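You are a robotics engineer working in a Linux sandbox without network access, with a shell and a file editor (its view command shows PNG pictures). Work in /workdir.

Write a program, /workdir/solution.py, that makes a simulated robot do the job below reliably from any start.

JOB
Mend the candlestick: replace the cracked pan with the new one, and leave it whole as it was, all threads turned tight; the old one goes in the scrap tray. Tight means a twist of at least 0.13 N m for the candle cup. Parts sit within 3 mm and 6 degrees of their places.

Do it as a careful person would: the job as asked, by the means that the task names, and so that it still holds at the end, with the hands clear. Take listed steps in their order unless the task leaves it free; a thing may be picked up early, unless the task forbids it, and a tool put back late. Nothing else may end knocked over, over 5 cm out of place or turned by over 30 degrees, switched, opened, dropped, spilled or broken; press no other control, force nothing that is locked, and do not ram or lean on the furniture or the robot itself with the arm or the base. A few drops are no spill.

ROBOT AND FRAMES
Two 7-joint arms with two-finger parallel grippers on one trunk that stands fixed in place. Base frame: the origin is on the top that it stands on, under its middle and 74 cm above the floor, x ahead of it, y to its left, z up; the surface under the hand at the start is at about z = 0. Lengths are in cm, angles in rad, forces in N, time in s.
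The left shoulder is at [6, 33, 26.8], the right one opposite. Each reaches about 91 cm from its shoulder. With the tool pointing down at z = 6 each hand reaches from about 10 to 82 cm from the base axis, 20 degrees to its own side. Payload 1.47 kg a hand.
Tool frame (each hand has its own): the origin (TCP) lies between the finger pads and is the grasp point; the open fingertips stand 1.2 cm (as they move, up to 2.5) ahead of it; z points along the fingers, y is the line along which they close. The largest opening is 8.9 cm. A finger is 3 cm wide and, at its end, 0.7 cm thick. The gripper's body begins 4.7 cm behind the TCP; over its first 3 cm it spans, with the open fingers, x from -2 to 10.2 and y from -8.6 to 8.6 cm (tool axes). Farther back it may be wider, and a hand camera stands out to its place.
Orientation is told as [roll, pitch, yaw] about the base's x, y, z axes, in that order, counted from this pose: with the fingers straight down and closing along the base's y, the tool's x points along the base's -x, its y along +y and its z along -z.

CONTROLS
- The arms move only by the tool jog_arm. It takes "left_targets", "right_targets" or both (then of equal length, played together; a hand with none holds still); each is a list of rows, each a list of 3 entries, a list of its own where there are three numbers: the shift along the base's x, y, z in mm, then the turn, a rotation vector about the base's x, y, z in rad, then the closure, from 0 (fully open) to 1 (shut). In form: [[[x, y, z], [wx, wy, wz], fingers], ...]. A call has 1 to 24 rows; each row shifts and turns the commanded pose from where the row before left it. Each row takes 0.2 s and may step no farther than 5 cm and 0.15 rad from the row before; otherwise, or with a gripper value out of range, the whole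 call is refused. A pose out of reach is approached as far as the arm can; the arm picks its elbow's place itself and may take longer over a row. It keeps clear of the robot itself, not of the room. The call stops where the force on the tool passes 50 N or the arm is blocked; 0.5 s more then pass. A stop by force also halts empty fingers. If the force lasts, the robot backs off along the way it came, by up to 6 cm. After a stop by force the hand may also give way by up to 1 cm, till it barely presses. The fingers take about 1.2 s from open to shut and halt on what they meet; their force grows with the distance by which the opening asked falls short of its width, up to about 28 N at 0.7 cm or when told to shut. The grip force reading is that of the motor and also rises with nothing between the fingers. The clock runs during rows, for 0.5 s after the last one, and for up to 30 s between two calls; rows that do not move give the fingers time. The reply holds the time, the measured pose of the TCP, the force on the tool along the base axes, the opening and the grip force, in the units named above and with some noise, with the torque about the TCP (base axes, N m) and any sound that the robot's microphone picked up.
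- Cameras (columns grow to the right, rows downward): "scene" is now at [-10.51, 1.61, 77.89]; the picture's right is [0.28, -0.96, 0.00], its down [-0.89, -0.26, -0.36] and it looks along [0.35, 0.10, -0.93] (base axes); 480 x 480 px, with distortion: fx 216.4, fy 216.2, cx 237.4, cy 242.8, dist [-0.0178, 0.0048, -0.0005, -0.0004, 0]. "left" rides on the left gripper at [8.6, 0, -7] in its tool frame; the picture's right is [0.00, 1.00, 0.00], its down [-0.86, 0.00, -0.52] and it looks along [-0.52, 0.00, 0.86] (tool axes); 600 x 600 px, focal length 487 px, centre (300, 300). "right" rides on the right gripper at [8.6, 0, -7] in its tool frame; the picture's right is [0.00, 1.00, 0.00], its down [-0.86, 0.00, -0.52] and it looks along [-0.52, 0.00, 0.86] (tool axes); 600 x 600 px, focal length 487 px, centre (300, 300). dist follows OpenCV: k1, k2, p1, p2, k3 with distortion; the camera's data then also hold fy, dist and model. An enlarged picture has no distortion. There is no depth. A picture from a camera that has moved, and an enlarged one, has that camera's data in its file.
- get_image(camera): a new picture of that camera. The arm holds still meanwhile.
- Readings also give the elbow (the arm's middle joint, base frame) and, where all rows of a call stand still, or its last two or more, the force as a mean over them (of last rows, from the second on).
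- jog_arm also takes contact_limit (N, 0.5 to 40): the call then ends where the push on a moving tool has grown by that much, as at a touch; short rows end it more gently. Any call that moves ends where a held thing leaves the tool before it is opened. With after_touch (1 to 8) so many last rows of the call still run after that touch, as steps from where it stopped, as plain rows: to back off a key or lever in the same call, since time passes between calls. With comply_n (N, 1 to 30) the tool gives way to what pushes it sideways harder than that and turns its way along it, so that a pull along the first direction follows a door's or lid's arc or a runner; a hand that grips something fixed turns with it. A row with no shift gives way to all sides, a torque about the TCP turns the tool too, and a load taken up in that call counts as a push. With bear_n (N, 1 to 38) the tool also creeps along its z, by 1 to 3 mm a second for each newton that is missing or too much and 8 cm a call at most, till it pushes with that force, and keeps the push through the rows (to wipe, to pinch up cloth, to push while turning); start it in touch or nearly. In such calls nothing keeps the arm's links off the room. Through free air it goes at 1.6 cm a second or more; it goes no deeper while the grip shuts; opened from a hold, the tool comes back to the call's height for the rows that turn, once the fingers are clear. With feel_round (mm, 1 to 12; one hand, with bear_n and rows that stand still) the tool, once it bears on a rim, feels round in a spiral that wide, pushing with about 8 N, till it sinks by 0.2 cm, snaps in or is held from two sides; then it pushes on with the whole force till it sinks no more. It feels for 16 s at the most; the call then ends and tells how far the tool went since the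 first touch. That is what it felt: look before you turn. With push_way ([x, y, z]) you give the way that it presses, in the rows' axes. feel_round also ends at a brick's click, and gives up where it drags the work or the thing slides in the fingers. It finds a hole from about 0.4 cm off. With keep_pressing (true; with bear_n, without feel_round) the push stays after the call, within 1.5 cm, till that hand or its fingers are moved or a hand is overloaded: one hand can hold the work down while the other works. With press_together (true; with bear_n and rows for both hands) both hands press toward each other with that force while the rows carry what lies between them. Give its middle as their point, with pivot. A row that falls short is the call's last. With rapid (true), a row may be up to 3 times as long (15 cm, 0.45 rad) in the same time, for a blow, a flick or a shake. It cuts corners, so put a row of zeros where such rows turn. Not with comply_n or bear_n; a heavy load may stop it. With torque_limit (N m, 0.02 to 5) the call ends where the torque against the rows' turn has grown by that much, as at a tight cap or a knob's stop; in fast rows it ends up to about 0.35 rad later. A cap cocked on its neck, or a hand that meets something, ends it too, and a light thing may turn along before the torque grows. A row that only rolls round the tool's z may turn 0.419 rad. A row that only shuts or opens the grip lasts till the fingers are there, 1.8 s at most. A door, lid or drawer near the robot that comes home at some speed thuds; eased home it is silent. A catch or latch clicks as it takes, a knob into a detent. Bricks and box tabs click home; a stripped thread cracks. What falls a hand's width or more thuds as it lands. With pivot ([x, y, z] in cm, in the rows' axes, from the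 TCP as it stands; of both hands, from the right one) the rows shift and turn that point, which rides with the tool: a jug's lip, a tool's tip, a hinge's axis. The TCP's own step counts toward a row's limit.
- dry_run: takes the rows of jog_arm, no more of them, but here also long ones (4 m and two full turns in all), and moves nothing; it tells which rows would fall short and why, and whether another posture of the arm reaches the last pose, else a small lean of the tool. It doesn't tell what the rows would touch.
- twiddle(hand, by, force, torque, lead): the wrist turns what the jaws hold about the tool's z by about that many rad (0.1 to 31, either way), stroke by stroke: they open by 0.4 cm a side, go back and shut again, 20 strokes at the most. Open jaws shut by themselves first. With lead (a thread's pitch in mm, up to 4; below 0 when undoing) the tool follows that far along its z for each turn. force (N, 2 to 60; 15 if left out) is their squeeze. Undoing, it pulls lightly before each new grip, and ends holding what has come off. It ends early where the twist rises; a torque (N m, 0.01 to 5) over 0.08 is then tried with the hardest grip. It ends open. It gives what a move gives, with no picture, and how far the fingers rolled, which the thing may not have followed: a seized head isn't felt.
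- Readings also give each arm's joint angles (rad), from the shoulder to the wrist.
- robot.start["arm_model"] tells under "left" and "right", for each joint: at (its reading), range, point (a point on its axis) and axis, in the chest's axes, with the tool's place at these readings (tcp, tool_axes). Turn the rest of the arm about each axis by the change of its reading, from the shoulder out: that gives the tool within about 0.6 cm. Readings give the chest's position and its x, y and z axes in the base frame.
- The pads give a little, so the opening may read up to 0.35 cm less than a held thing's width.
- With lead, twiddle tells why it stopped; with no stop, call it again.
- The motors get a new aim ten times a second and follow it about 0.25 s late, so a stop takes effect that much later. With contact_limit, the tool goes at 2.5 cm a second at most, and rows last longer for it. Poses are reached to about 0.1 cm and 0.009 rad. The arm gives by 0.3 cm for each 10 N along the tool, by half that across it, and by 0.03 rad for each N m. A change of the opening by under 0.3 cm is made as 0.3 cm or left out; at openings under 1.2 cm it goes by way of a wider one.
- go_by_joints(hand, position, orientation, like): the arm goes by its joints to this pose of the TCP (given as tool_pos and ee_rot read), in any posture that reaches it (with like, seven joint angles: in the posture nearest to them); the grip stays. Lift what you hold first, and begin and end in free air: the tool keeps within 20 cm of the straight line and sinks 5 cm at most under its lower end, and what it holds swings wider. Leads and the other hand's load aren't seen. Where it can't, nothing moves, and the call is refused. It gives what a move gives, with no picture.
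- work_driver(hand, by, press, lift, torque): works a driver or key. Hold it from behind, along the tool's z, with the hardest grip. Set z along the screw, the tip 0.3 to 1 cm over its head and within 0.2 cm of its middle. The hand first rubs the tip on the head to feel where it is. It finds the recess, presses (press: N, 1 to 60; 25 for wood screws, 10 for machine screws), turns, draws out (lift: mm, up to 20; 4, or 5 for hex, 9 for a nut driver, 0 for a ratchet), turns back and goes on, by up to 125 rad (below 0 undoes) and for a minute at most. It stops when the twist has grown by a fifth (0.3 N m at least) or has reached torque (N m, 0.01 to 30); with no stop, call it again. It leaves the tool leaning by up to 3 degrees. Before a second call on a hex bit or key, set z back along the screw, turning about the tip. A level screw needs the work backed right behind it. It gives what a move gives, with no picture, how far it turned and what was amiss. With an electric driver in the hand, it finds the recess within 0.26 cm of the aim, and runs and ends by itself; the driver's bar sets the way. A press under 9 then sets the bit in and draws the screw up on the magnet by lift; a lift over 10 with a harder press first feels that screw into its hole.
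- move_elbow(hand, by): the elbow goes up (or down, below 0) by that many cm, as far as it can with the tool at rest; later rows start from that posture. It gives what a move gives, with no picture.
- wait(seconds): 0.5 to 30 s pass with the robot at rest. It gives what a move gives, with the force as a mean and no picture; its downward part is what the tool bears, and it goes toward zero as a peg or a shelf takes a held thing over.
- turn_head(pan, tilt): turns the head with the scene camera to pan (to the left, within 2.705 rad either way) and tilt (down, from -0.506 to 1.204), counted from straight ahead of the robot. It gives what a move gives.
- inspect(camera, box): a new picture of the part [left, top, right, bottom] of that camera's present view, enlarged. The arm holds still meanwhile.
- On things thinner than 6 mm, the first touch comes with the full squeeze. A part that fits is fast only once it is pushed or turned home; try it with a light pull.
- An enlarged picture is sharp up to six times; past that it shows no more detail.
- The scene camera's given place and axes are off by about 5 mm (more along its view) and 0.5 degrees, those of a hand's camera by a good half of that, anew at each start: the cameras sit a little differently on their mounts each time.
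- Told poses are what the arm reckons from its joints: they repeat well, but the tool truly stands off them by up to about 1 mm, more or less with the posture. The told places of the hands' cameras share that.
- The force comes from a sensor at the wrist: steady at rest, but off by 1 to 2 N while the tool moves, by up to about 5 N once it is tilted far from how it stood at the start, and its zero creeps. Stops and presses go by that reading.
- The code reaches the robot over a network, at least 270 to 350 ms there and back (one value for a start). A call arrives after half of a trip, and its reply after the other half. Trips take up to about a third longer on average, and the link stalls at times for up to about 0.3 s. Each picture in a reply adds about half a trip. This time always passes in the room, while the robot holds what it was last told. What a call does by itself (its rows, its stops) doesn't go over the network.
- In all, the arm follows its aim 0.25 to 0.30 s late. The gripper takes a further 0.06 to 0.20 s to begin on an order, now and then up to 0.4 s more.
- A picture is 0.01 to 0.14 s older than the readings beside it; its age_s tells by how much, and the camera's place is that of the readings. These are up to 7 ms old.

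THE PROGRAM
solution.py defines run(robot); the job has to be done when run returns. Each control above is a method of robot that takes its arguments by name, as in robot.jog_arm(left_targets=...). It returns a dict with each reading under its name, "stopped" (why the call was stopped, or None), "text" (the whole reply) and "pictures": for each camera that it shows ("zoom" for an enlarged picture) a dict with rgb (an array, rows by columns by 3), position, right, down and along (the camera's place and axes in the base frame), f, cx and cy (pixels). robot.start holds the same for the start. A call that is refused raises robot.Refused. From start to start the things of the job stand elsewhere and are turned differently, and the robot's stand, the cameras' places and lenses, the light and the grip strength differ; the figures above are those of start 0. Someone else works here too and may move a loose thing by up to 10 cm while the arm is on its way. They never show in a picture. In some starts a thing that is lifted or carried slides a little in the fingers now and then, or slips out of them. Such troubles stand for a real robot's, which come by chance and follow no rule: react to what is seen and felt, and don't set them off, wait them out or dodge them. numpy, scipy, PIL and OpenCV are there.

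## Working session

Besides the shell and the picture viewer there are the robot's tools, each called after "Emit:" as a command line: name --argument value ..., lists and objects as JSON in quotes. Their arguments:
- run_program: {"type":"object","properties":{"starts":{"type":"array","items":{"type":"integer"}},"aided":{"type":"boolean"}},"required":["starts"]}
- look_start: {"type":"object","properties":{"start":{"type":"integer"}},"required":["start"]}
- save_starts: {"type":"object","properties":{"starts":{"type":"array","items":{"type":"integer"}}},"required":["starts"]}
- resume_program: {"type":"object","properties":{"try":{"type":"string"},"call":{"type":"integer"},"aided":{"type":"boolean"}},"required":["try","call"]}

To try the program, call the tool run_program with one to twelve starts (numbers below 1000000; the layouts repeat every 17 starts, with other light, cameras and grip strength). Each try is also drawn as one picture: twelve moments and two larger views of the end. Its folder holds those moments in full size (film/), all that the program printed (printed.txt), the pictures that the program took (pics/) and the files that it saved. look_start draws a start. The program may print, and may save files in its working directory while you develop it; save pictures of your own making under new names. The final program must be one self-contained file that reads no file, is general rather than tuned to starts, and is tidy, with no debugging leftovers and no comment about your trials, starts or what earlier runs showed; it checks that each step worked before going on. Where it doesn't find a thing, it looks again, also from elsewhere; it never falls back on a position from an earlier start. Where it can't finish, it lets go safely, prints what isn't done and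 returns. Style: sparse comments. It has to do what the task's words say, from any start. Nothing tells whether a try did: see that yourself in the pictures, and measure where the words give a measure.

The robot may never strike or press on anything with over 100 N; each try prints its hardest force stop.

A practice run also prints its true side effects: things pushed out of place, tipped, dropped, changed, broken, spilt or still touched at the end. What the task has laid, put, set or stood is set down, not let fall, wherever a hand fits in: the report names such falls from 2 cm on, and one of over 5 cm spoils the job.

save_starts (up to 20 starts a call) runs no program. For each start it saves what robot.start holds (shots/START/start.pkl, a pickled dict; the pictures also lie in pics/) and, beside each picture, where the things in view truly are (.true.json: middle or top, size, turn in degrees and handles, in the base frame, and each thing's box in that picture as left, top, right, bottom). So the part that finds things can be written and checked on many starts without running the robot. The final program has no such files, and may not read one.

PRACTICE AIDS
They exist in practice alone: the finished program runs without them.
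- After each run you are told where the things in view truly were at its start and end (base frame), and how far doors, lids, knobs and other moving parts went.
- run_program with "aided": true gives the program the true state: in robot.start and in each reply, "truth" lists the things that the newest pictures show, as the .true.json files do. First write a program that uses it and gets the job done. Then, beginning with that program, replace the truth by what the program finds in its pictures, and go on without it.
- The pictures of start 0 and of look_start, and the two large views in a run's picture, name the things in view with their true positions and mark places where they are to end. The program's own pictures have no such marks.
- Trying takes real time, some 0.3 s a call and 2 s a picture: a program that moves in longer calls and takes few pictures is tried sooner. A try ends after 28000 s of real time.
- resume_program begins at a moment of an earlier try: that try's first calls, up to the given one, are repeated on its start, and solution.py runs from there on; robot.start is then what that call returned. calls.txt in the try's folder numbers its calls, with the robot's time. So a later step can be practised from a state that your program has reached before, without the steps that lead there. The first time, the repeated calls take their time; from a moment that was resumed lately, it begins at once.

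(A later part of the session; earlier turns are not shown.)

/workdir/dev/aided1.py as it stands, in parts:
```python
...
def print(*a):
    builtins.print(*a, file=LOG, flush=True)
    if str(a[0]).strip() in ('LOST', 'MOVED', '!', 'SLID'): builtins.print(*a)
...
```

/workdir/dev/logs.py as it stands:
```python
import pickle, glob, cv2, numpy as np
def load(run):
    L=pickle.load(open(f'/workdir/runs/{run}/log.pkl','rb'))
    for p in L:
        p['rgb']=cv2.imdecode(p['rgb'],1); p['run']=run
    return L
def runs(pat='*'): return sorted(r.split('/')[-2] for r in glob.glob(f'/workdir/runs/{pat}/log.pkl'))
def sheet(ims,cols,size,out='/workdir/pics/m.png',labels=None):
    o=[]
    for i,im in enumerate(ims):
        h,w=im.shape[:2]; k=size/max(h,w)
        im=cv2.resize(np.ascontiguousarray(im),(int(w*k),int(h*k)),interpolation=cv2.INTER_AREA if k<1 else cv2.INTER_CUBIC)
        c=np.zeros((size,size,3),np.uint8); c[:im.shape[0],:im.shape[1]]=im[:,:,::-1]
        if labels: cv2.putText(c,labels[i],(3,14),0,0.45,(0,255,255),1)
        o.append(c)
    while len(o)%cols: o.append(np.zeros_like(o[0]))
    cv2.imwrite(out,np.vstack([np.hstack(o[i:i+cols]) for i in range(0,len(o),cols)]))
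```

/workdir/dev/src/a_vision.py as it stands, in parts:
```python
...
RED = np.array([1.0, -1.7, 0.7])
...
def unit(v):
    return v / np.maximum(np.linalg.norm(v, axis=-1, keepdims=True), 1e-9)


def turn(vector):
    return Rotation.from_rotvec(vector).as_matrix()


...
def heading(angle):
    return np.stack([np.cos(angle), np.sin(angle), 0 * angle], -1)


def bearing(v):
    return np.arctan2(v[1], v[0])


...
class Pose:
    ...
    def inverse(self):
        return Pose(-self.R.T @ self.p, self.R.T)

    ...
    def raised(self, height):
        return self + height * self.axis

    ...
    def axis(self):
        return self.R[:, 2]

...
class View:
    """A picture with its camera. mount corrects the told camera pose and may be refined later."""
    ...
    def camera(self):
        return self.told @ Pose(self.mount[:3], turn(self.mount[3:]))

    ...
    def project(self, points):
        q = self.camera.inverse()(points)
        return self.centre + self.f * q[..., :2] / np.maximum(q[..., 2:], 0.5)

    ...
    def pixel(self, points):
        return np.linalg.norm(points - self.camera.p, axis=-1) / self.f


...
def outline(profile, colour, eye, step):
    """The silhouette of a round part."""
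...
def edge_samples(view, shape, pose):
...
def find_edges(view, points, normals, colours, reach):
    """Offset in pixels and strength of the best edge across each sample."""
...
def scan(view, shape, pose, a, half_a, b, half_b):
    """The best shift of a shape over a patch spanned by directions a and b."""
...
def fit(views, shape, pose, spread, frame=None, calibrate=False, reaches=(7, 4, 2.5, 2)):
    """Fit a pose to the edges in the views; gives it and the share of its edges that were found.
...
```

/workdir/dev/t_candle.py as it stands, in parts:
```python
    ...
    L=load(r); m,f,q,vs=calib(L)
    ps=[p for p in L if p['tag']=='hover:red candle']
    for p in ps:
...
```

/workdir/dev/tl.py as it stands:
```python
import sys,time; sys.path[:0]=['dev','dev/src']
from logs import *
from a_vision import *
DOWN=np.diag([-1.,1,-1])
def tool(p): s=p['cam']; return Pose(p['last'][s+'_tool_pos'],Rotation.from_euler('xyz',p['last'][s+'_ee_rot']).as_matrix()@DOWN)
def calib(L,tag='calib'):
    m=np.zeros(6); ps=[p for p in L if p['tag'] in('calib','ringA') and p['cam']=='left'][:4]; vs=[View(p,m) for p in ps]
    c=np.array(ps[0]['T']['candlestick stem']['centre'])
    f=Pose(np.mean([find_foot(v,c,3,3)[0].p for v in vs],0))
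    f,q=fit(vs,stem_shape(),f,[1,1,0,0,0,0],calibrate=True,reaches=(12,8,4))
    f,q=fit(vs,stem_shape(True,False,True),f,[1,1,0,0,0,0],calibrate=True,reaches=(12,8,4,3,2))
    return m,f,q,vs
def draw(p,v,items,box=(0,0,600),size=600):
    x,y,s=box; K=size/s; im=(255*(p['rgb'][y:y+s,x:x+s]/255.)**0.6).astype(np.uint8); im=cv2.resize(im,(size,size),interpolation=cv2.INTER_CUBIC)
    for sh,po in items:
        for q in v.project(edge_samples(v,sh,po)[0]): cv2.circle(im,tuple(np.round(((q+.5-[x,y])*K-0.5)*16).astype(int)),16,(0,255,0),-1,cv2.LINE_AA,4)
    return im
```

View /workdir/pics/m.png

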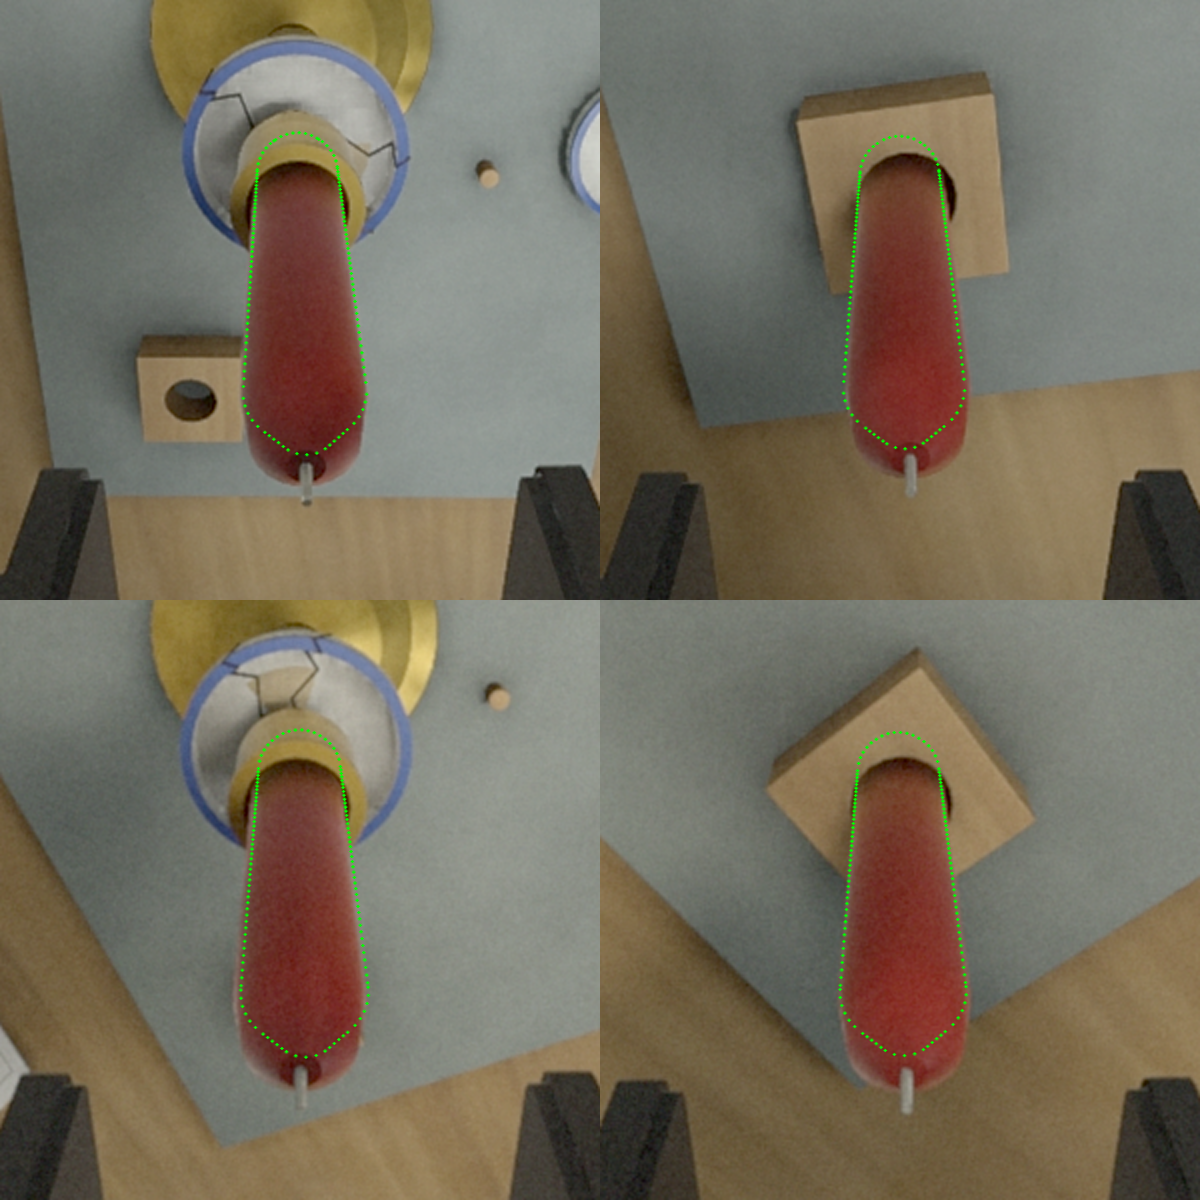

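```bash
cd /workdir; cat > dev/t_candle2.py <<'EOF'
import sys; sys.path[:0]=['dev']
from tl import *
import a_vision
from scipy.optimize import minimize
np.set_printoptions(suppress=True,precision=3,linewidth=200)
data=[]
for r in runs('01[34]*')[::2]:
    L=load(r); m,f,q,vs=calib(L)
    data.append((vs,f))
def score(prof,show=False):
    sh=lambda eye:[row for row in outline(prof,RED,eye,0.1) if row[0][2]>4]
    qs=[];P=[]
    for vs,f in data:
        po,q=fit(vs,sh,f.raised(14.2),[.3,.3,0,.02,.02,0],reaches=(7,4,2))
        qs.append(q);P.append(np.r_[po.p-f.p,po.axis[:2]])
    if show: print(np.array(P))
    return np.mean(qs)
for prof in ([(0,0),(.9,0),(.98,.3),(.98,10.06),(.44,11.06),(0,11.06)],
             [(0,0),(.9,0),(.98,.3),(.98,10.4),(.44,11.06),(0,11.06)],
             [(0,0),(.9,0),(.98,.3),(.98,10.6),(.44,11.2),(0,11.2)],
             [(0,0),(.9,0),(.98,.3),(.98,10.2),(.8,10.8),(.3,11.2),(0,11.2)],
             [(0,0),(.9,0),(.98,.3),(.98,10.2),(.85,10.9),(.3,11.3),(0,11.3)],
             [(0,0),(.9,0),(.98,.3),(.98,10.),(.8,11),(.3,11.3),(0,11.3)],
             [(0,0),(.9,0),(.98,.3),(.98,10.),(.7,11),(0,11.)],
             [(0,0),(.9,0),(.98,.3),(.98,10.),(.8,11),(0,11.)],
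             ):
    print(prof[3:],round(score(prof),3))
ims=[]
L=load('013_start24')
print([ (p['tag'],p['cam']) for p in L][-3:])
for r in ['013_start24','013_start15']:
  L=load(r)
  for p in (L[0],L[-1]):
    v=View(p,np.zeros(6)); u=v.project(np.array(p['T']['red candle']['centre']))
    x,y=(u-60).astype(int); ims.append(p['rgb'][max(y,0):y+120,max(x,0):x+120])
sheet(ims,4,360)
EOF
python dev/t_candle2.py
```

```text
[(0.98, 10.06), (0.44, 11.06), (0, 11.06)] 0.563
[(0.98, 10.4), (0.44, 11.06), (0, 11.06)] 0.564
[(0.98, 10.6), (0.44, 11.2), (0, 11.2)] 0.536
[(0.98, 10.2), (0.8, 10.8), (0.3, 11.2), (0, 11.2)] 0.57
[(0.98, 10.2), (0.85, 10.9), (0.3, 11.3), (0, 11.3)] 0.621
[(0.98, 10.0), (0.8, 11), (0.3, 11.3), (0, 11.3)] 0.622
[(0.98, 10.0), (0.7, 11), (0, 11.0)] 0.559
[(0.98, 10.0), (0.8, 11), (0, 11.0)] 0.622
[('set:red candle', 'left'), ('left:red candle', 'left'), ('end', 'scene')]
```

View /workdir/pics/m.png

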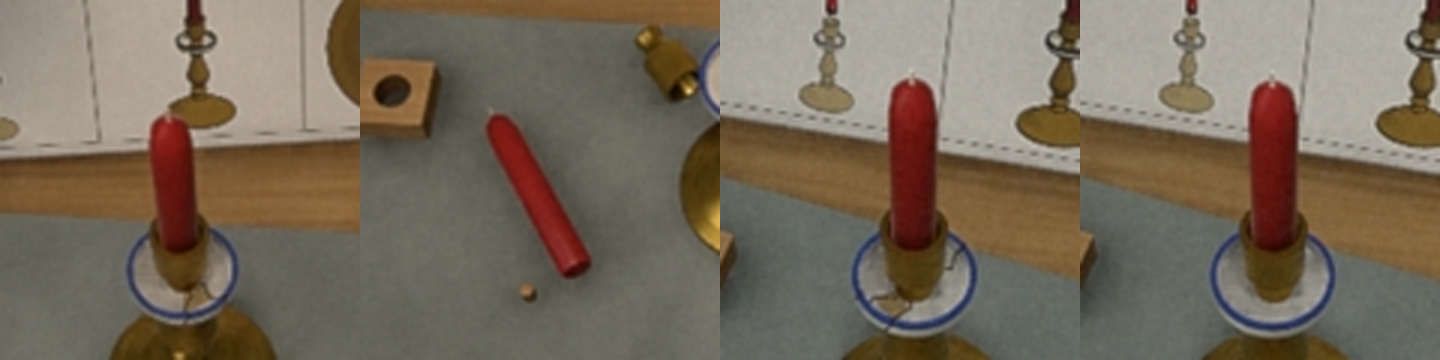

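```bash
cd /workdir; cat > dev/t_candle2.py <<'EOF'
import sys; sys.path[:0]=['dev']
from tl import *
import a_vision
np.set_printoptions(suppress=True,precision=3,linewidth=200)
data=[]
for r in runs('01[34]*')[::2]:
    L=load(r); m,f,q,vs=calib(L)
    vs=vs+[View(p,m) for p in L if p['tag']=='hover:red candle'][:1]
    data.append((vs,f))
# triangulate outline offsets in the plane through the axis, per azimuth
from scipy.optimize import least_squares
prof0=[(0,0),(.9,0),(.98,.3),(.98,9.8),(.8,10.9),(0.3,11.1),(0,11.1)]
def mk(x): return [(0,0),(.9,0),(x[3],.3),(x[3],x[0]),(x[1],x[2]),(0,x[2]+.1)]
x=np.array([10,.8,11,.98])
for it in range(5):
    prof=mk(x); sh=lambda eye:[row for row in outline(prof,RED,eye,0.1) if row[0][2]>4]
    obs=[];qs=[];P=[]
    for vs,f in data:
        po,q=fit(vs,sh,f.raised(14.2),[.3,.3,0,.02,.02,0],reaches=(9,5,3)); qs.append(q); P.append(np.r_[po.raised(9).p-f.p,po.axis[:2]])
        for v in vs:
            pts,ns,cs=edge_samples(v,sh,po); o,s=find_edges(v,pts,ns,cs,8)
            k=s>0.12; e=pts+ns*(o*v.pixel(pts))[:,None]
            obs.append((po.inverse()(v.camera.p),po.inverse()(e[k])))
    def res(x):
        pr=np.array(mk(x))[2:]; out=[]
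        for eye,e in obs:
            d=unit(e-eye); t=np.linspace(-3,3,121); q=e[:,None]+d[:,None]*t[:,None]
            r=np.hypot(q[...,0],q[...,1]); z=q[...,2]
            ds=[]
            for a,b in zip(pr[:-1],pr[1:]):
                n=unit(np.array([b[1]-a[1],a[0]-b[0]])); ds.append((r-a[0])*n[0]+(z-a[1])*n[1])
            out.append(np.max(ds,0).min(1))
        return np.concatenate(out)
    s=least_squares(res,x,loss='cauchy',f_scale=.03,diff_step=1e-3); x=s.x
    print(x,np.mean(qs),np.median(abs(s.fun)))
print(np.array(P))
EOF
python dev/t_candle2.py
```

```text
[ 9.927  0.849 11.02   0.977] 0.6754070539192889 0.014526580290723949
[ 9.927  0.854 11.014  0.976] 0.7327335611588074 0.013505917339088014
[ 9.927  0.859 11.006  0.976] 0.738345562539949 0.013588115421701366
[ 9.919  0.859 10.998  0.976] 0.7336088154269973 0.013639236762071572
[ 9.91   0.86  10.99   0.976] 0.7432635241508723 0.013550059471704567
[[-0.007  0.004 23.2   -0.003  0.003]
 [-0.008  0.014 23.2   -0.002  0.002]
 [-0.007 -0.018 23.2   -0.002 -0.005]
 [-0.015  0.004 23.2   -0.001 -0.001]
 [-0.024  0.021 23.2   -0.004  0.006]
 [ 0.006  0.002 23.2   -0.002  0.002]
 [-0.015 -0.018 23.2   -0.004 -0.002]
 [-0.015  0.006 23.2   -0.003  0.002]
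 [-0.015 -0.01  23.2   -0.005 -0.002]]
```

```bash
cd /workdir; sed -i 's/^CANDLE = .*/CANDLE = [(0, 0), (0.9, 0), (0.976, 0.3), (0.976, 9.9), (0.86, 11), (0, 11.1)]/' dev/src/a_vision.py
cat > dev/t_leaf.py <<'EOF'
import sys; sys.path[:0]=['dev']
from tl import *
np.set_printoptions(suppress=True,precision=1,linewidth=200)
seen=set()
for r in runs():
    k=int(r.split('start')[1])%17
    if k in seen: continue
    seen.add(k)
    L=load(r); T={}
    for q in L[::-1]: T.update(q['T'])
    b=T['candlestick project board']; B=Pose([*b['centre'][:2],0],turn(np.radians(b['yaw'])*Z)).inverse()
    l=T['candlestick leaflet']
    print(k,np.array(b['centre']),b['yaw'],'leaf',B(l['centre']),l['size'],l['yaw']-b['yaw'],l['tilt'],'stem',B(T['candlestick stem']['centre'])[:2],'pan',B(T['new pan']['centre']),'tray',B(T['scrap tray']['centre'])[:2],T['scrap tray']['yaw']-b['yaw'])
print(T.keys())
EOF
python dev/t_leaf.py
cat > dev/t_candle3.py <<'EOF'
import sys; sys.path[:0]=['dev']
from tl import *
np.set_printoptions(suppress=True,precision=2,linewidth=200)
R={}
for r in runs('01[123]*'):
    L=load(r); m,f,q,vs=calib(L); R.setdefault('calib',[]).append([q])
    for p in L:
        if not p['tag'].endswith('red candle') or p['cam']!='left': continue
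        t=p['tag'].split(':')[0]; T=p['T']['red candle']
        if T['tilt']>3: continue
        v=View(p,m); c=np.array(T['centre'])-[0,0,5.9]; To=v.tool
        if t in('hover','down','left'):
            po,q=fit([v],candle_shape,Pose(c+[.1,.1,0]),[.3,.3,0,.002,.002,0])
        else:
            po=To@Pose([0,0,8.4],DOWN)
            po=scan(v,candle_shape,po,To.R[:,0],0.01,To.R[:,2],2.2)
            po,q=fit([v],candle_shape,po,[.1,.03,1,.005,.01,0],To)
        R.setdefault(t,[]).append([*(To.R.T@(po.p-c)),q])
for t,a in R.items():
    a=np.array(a); print(t,len(a),'mean',a.mean(0),'sd',a.std(0),'min',a.min(0),'max',a.max(0))
EOF
python dev/t_candle3.py
```

```text
0 [26.6  5.5  1.5] -91.0 leaf [ 4.5 26.  13.3] [42.0, 19.3, 26.5] 3.0 0 stem [ 2.  -6.2] pan [-25.8  -2.3   1.6] tray [18.  -3.9] 0.0
4 [31.7  2.   1.5] -89.0 leaf [ 4.8 26.1 13.3] [42.0, 19.3, 26.5] -1.0 0 stem [0.9 5.9] pan [ -9.4 -10.2   1.6] tray [18.  -4.1] 0.0
1 [31.7 -9.8  1.5] -94.0 leaf [ 4.1 29.  13.3] [42.0, 19.3, 26.5] 6.0 0 stem [-6.   4.1] pan [-19.1  -1.7   1.6] tray [  3.7 -12.2] 273.0
10 [32.   2.3  1.5] -93.0 leaf [-12.3  26.1  13.3] [42.0, 19.3, 26.5] 6.0 0 stem [-3.9  1.6] pan [  1.4 -13.2   1.5] tray [18. -4.] 0.0
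11 [30.8 -1.8  1.5] -96.0 leaf [ 2.7 29.2 13.3] [42.0, 19.3, 26.5] 8.0 0 stem [-3.3 -4.5] pan [-15.9  -1.2   1.6] tray [18.  -4.1] 0.0
12 [30.8 -3.5  1.5] -97.0 leaf [-6.2 28.7 13.3] [42.0, 19.3, 26.5] 11.0 0 stem [ 1.  -6.1] pan [-23.5  -3.2   1.6] tray [18.  -3.9] 0.0
13 [31.3 -4.3  1.5] -92.0 leaf [ 2.7 27.6 13.3] [42.0, 19.3, 26.5] 8.0 0 stem [-9.8  5.6] pan [ -6.7 -13.3   1.5] tray [ 7.8 -4.9] -59.0
14 [31.7  0.3  1.5] -97.0 leaf [-5.8 29.8 13.3] [42.0, 19.3, 26.5] 7.0 0 stem [-4.1  0.7] pan [-22.3 -10.3   1.6] tray [17.9 -4.1] 0.0
2 [29.8 -5.6  1.5] -92.0 leaf [-7.4 29.  13.3] [42.0, 19.3, 26.5] 6.0 0 stem [-2.8 -6. ] pan [-22.4  -0.9   1.6] tray [18.  -3.9] 0.0
5 [32.1  6.7  1.5] -91.0 leaf [ 5.7 26.4 13.3] [42.0, 19.3, 26.5] 2.0 0 stem [-2.3  3.1] pan [-2.3 -8.8  1.6] tray [18.1 -4. ] 0.0
6 [30.5  9.9  1.5] -100.0 leaf [ 2.7 32.4 13.3] [42.0, 19.3, 26.5] 10.0 0 stem [3.3 0.7] pan [-17.2  -9.5   1.6] tray [18.1 -3.9] 0.0
7 [27.3  6.7  1.5] -94.0 leaf [ 1.2 28.8 13.3] [42.0, 19.3, 26.5] 7.0 0 stem [3.1 2. ] pan [  1.7 -11.4   1.6] tray [18.  -4.1] 0.0
8 [26.7 -4.2  1.5] -93.0 leaf [-4.  29.8 13.3] [42.0, 19.3, 26.5] 4.0 0 stem [ 4.5 -1.4] pan [-23.   -2.    1.6] tray [18.  -4.1] 0.0
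9 [26.  -2.3  1.5] -92.0 leaf [-0.4 26.2 13.3] [42.0, 19.3, 26.5] 1.0 0 stem [-4.5 -1.9] pan [-21.1  -6.4   1.6] tray [18.  -4.1] 0.0
15 [30.6  5.1  1.5] -99.0 leaf [-4.5 29.6 13.3] [42.0, 19.3, 26.5] 8.0 0 stem [-4.8  1.7] pan [ -8.7 -12.    1.6] tray [18.1 -4. ] 0.0
16 [ 31.4 -12.8   1.5] -93.0 leaf [ 1.6 29.  13.3] [42.0, 19.3, 26.5] 0.0 0 stem [-5.2  0.1] pan [-23.2 -12.9   1.6] tray [18. -4.] 0.0
3 [30.8 -4.5  1.5] -100.0 leaf [-6.8 30.  13.3] [42.0, 19.3, 26.5] 9.0 0 stem [-4.3 -5.5] pan [-23.4 -10.1   1.6] tray [18. -4.] 0.0
dict_keys(['candlestick stem', 'new pan', 'red candle', 'candle cup', 'cracked pan', 'scrap tray', 'candlestick project board', 'candlestick leaflet'])
calib 26 mean [0.64] sd [0.03] min [0.54] max [0.69]
hover 48 mean [-0.04  0.   -0.    0.47] sd [0.09 0.09 0.   0.05] min [-0.29 -0.18 -0.    0.34] max [0.16 0.16 0.   0.56]
down 48 mean [ 0.11 -0.01  0.    0.35] sd [0.1  0.08 0.   0.05] min [-0.16 -0.16 -0.    0.22] max [0.33 0.14 0.   0.45]
grip 48 mean [ 0.03 -0.01 -1.71  0.31] sd [0.11 0.1  0.49 0.06] min [-0.26 -0.21 -2.17  0.16] max [0.29 0.18 0.42 0.46]
lift 48 mean [-0.04 -0.02  0.21  0.39] sd [0.1  0.1  0.32 0.06] min [-0.24 -0.22 -0.39  0.28] max [0.2  0.23 0.85 0.51]
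carried 48 mean [-0.02 -0.03  0.19  0.4 ] sd [0.1  0.09 0.45 0.05] min [-0.21 -0.23 -0.36  0.3 ] max [0.21 0.13 2.42 0.51]
over 48 mean [-0.03 -0.03  0.27  0.41] sd [0.13 0.1  0.38 0.07] min [-0.31 -0.18 -0.21  0.27] max [0.29 0.18 1.32 0.57]
set 48 mean [ 0.04 -0.02 -1.47  0.33] sd [0.12 0.1  0.73 0.06] min [-0.3  -0.22 -2.21  0.2 ] max [0.23 0.15 0.49 0.52]
left 47 mean [-0.04 -0.01  0.    0.46] sd [0.09 0.09 0.   0.06] min [-0.3  -0.19 -0.    0.14] max [0.11 0.15 0.   0.6 ]
```

```bash
cd /workdir; cat > dev/t_candle4.py <<'EOF'
import sys; sys.path[:0]=['dev']
from tl import *
np.set_printoptions(suppress=True,precision=2,linewidth=200)
out=[]
for r in runs('01[123]*'):
    L=load(r); m,f,q,vs=calib(L)
    for p in L:
        if not p['tag'].endswith('red candle') or p['cam']!='left': continue
        t=p['tag'].split(':')[0]; T=p['T']['red candle']
        if T['tilt']>3 or t not in('carried','over','lift'): continue
        v=View(p,m); c=np.array(T['centre'])-[0,0,5.9]; To=v.tool
        po=To@Pose([0,0,8.4],DOWN)
        po=scan(v,candle_shape,po,To.R[:,0],0.01,To.R[:,2],2.2)
        po,q=fit([v],candle_shape,po,[.1,.03,1,.005,.01,0],To)
        e=To.R.T@(po.p-c)
        out.append((abs(e[2]),draw(p,v,[(candle_shape,po)],(100,180,420),420),f'{r} {t} {e} {q:.2f}'))
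out.sort(key=lambda o:-o[0]); o=out[:5]+out[-1:]
sheet([a[1] for a in o],3,500,labels=[a[2] for a in o])
EOF
python dev/t_candle4.py
```

```text
(no output)
```

View /workdir/pics/m.png

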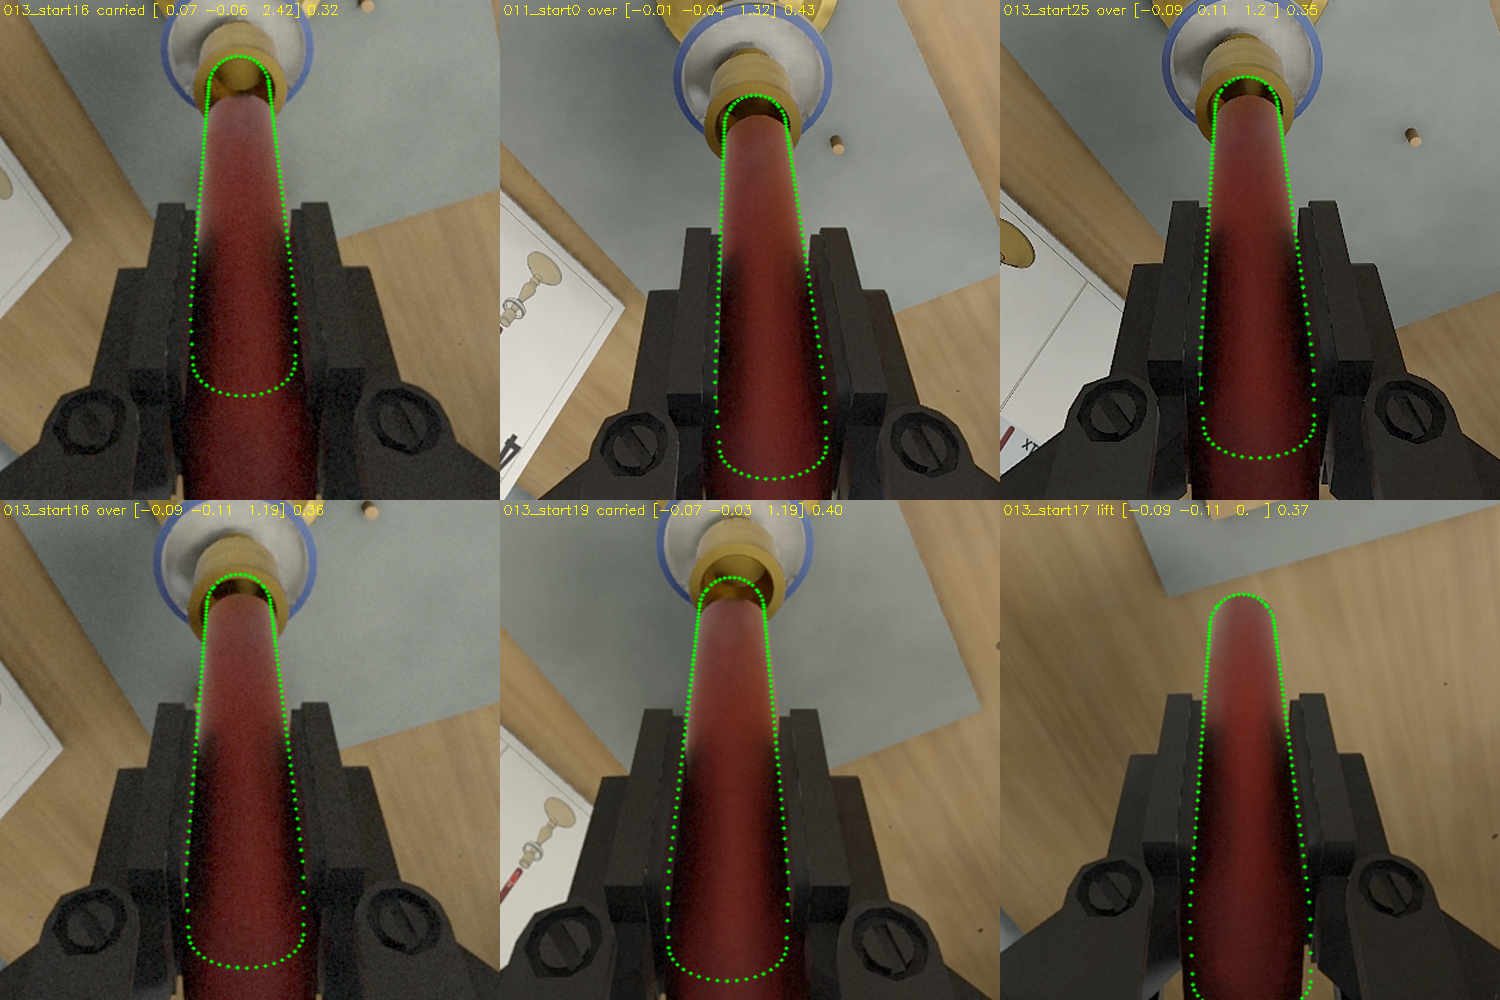

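```bash
cd /workdir; cat > dev/t_candle5.py <<'EOF'
import sys; sys.path[:0]=['dev']
from tl import *
np.set_printoptions(suppress=True,precision=2,linewidth=200)
def slide_to_end(view, pose):
    heights = np.arange(3, -4, -0.05)
    face = 0.92 * heading(bearing(pose.inverse()(view.camera.p)) + np.linspace(-0.4, 0.4, 9))
    colours = np.nan_to_num(view.colours(pose(face + heights[:, None, None] * Z)).mean(1))
    change = np.linalg.norm(colours[6:] - colours[:-6], axis=1)
    first = np.argmax(change > TH)
    k=first + np.argmax(change[first:first + 8])
    return pose.raised(heights[3 + k]),change[k],change[:max(k-10,1)].max()
TH=0.13
R=[]
for r in runs('01[123]*'):
    L=load(r); m,f,q,vs=calib(L)
    for p in L:
        if not p['tag'].endswith('red candle') or p['cam']!='left': continue
        t=p['tag'].split(':')[0]; T=p['T']['red candle']
        if T['tilt']>3 or t not in('carried','over','lift'): continue
        v=View(p,m); c=np.array(T['centre'])-[0,0,5.9]; To=v.tool
        po=To@Pose([0,0,8.4],DOWN)
        po,a,b=slide_to_end(v,po); e0=(To.R.T@(po.p-c))[2]
        po,q=fit([v],candle_end_shape,po,[.02,.03,.3,.005,.004,0],To,reaches=(4,2.5,2))
        e=To.R.T@(po.p-c); R.append([*e,e0,q,a,b,*(To.inverse()(po.p))])
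R=np.array(R); print(R.mean(0),R.std(0),np.percentile(R,[0,2,10,90,98,100],axis=0),sep='\n')
EOF
python dev/t_candle5.py
```

```text
[ 0.01 -0.02 -0.95 -1.    0.46  0.75  0.11  0.   -0.02  7.47]
[0.1  0.09 1.16 1.15 0.14 0.57 0.03 0.   0.03 1.14]
[[-0.23 -0.24 -3.62 -3.6   0.2   0.13  0.03 -0.01 -0.13  5.49]
 [-0.21 -0.21 -2.87 -2.89  0.23  0.13  0.04 -0.01 -0.08  5.56]
 [-0.12 -0.14 -2.69 -2.76  0.27  0.14  0.08 -0.   -0.06  5.74]
 [ 0.14  0.09  0.03 -0.01  0.66  1.64  0.13  0.01  0.03  8.45]
 [ 0.18  0.17  0.18  0.14  0.71  1.86  0.17  0.01  0.05  8.58]
 [ 0.21  0.22  0.28  0.24  0.76  2.    0.23  0.01  0.06  9.62]]
```

```bash
cd /workdir; sed -i 's/^TH=0.13/TH=float(sys.argv[1])/' dev/t_candle5.py; python dev/t_candle5.py 0.25 & python dev/t_candle5.py 0.32 > /tmp/b; wait; cat /tmp/b
```

```text
[ 0.01 -0.03 -0.07 -0.13  0.52  1.19  0.13  0.   -0.02  8.36]
[0.1  0.1  0.13 0.13 0.11 0.38 0.03 0.   0.04 0.22]
[[-0.23 -0.24 -0.38 -0.42  0.27  0.33  0.07 -0.01 -0.13  7.99]
 [-0.21 -0.21 -0.3  -0.35  0.32  0.53  0.08 -0.01 -0.08  8.11]
 [-0.12 -0.15 -0.23 -0.29  0.37  0.71  0.09 -0.   -0.06  8.16]
 [ 0.14  0.09  0.1   0.02  0.67  1.72  0.17  0.01  0.03  8.53]
 [ 0.18  0.13  0.22  0.14  0.71  1.87  0.21  0.01  0.06  8.81]
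 [ 0.21  0.22  0.3   0.24  0.76  2.    0.23  0.01  0.07  9.62]]
[ 0.01 -0.03 -0.07 -0.12  0.52  1.19  0.13  0.   -0.02  8.36]
[0.1  0.1  0.13 0.13 0.11 0.38 0.03 0.   0.04 0.23]
[[-0.23 -0.24 -0.38 -0.42  0.27  0.33  0.07 -0.01 -0.13  7.99]
 [-0.21 -0.21 -0.3  -0.35  0.32  0.56  0.08 -0.01 -0.08  8.11]
 [-0.12 -0.15 -0.23 -0.28  0.37  0.71  0.09 -0.   -0.06  8.16]
 [ 0.14  0.09  0.1   0.02  0.67  1.72  0.17  0.01  0.03  8.54]
 [ 0.18  0.13  0.22  0.14  0.71  1.87  0.21  0.01  0.06  8.81]
 [ 0.21  0.22  0.3   0.24  0.76  2.    0.23  0.01  0.07  9.62]]
```

```bash
cd /workdir; grep -h -B3 -A3 -i "left the\|leaves\|LOST" runs/012_start1/log.txt runs/012_start13/log.txt | cut -c1-420 | head -40; grep -h '!' runs/*/log.txt | sed 's/^ *! [0-9.]* //' | sed 's/[0-9.]\+/N/g' | sort | uniq -c | sort -rn | cut -c1-400 | head -20; python - <<'EOF'
import pickle,glob
s=pickle.load(open(sorted(glob.glob('/workdir/shots/*/start.pkl'))[0],'rb'))
print([j['range'] for j in s['arm_model']['left']['joints']] if 'joints' in s['arm_model']['left'] else s['arm_model']['left'])
print(s.keys())
import sys; sys.path[:0]=['/workdir/dev']
from logs import *
for r in ('012_start1','012_start2','013_start24'):
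    L=load(r); print(r,{k:(v['centre'],v['tilt'],v['size']) for k,v in L[-1]['T'].items() if 'cup' in k or 'red' in k or 'pan' in k})
EOF
```

```text
   ! 136.7 ['heard: thud']
lift candle cup 136.7 off [  6.2  -4.4 -18.7] tilt 90 w 0.0 g 18.6 Fz -0.1 q [ 0.5  0.1  0.3  2.  -0.   1.1  1.6]
SLID lift candle cup 136.7 [  6.2  -4.4 -18.7] 90
LOST candle cup
LOST {'name': 'candle cup', 'centre': [42.5, -8.5, 2.3], 'size': [3.0, 2.9, 4.4], 'yaw': 17.0, 'tilt': 90, 'foot_top_z': [0.5, 4.2]}
--
grip candle cup 223.9 off [ 0.   0.1 -1.8] tilt 0 w 2.89 g 27.8 Fz 0.7 q [ 0.9  1.   0.3  1.1 -0.2  1.1 -0.6]
lift candle cup 228.5 off [ -0.1   0.1 -18.8] tilt 0 w 0.0 g 23.1 Fz -0.1 q [ 0.9  0.9  0.3  0.8 -0.2  1.5 -0.6]
SLID lift candle cup 228.5 [ -0.1   0.1 -18.8] 0
LOST candle cup
LOST {'name': 'candle cup', 'centre': [38.5, -26.5, 3.1], 'size': [3.0, 2.9, 4.4], 'yaw': -65.0, 'tilt': 0, 'foot_top_z': [0.9, 5.3]}
     13 ['left hand out of reach, approached as far as the arm can: row N (row N: the arm would meet the other arm; short by N cm and N rad)']
      6 ['heard: thud']
      5 ['right hand out of reach, approached as far as the arm can: row N (row N: the arm would meet the other arm; short by N cm and N rad)']
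{'at': [1.39103, -0.73217, -0.50021, 1.8106, -0.35448, 1.97781, -2.27888], 'range': [[-3.05433, 3.05433], [-2.02458, 2.05949], [-3.05433, 3.05433], [-0.05236, 3.15905], [-3.05433, 3.05433], [-1.65806, 3.10669], [-3.05433, 3.05433]], 'point': [[6.0, 33.0, 0.0], [6.0, 33.0, 0.0], [2.5, 52.27, 21.79], [5.59, 49.35, 24.87], [26.33, 29.42, 45.02], [26.33, 29.42, 45.02], [31.26, 23.67, 35.3]], 'axis': [[0.0, 0.0, -1.0], [0.9839, 0.1788, 0.0], [0.1195, -0.6577, -0.7437], [0.7995, 0.5079, -0.3207], [-0.6002, 0.6966, -0.3932], [0.758, 0.6522, -0.0016], [0.003, -0.0011, 1.0]], 'slides': [False, False, False, False, False, False, False], 'tcp': [31.21, 23.69, 20.32], 'tool_axes': [[-1.0, -0.0025, 0.003], [-0.0025, 1.0, 0.0011], [-0.003, 0.0011, -1.0]]}
dict_keys(['stopped', 'text', 'time_s', 'left_tool_pos', 'left_ee_rot', 'left_force', 'left_moment', 'left_gripper_width', 'left_grip_force', 'left_joint angles', 'left_elbow', 'right_tool_pos', 'right_ee_rot', 'right_force', 'right_moment', 'right_gripper_width', 'right_grip_force', 'right_joint angles', 'right_elbow', 'chest position', 'chest axes', 'head pan, tilt', 'pictures', 'arm_model'])
012_start1 {'new pan': ([31.3, 9.4, 1.6], 0, [5.8, 5.8, 1.4]), 'red candle': ([39.1, 9.8, 6.8], 0, [2.0, 2.0, 11.8]), 'candle cup': ([42.5, -8.5, 2.3], 90, [3.0, 2.9, 4.4]), 'cracked pan': ([36.2, -3.8, 13.4], 0, [5.8, 5.8, 1.4])}
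012_start2 {'new pan': ([23.8, -2.6, 13.4], 0, [5.8, 5.8, 1.4]), 'red candle': ([23.8, -2.7, 20.2], 0, [2.0, 2.0, 11.8]), 'candle cup': ([19.0, -15.4, 2.3], 90, [3.0, 2.9, 4.4]), 'cracked pan': ([25.4, -23.4, 2.0], 0, [5.8, 5.8, 1.4])}
013_start24 {'new pan': ([29.1, 3.5, 13.4], 0, [5.8, 5.8, 1.4]), 'red candle': ([28.5, 17.2, 1.8], 91, [2.0, 2.0, 11.8]), 'candle cup': ([37.1, 9.6, 2.3], 90, [3.0, 2.9, 4.4]), 'cracked pan': ([22.0, -11.1, 2.0], 0, [5.8, 5.8, 1.4])}
```

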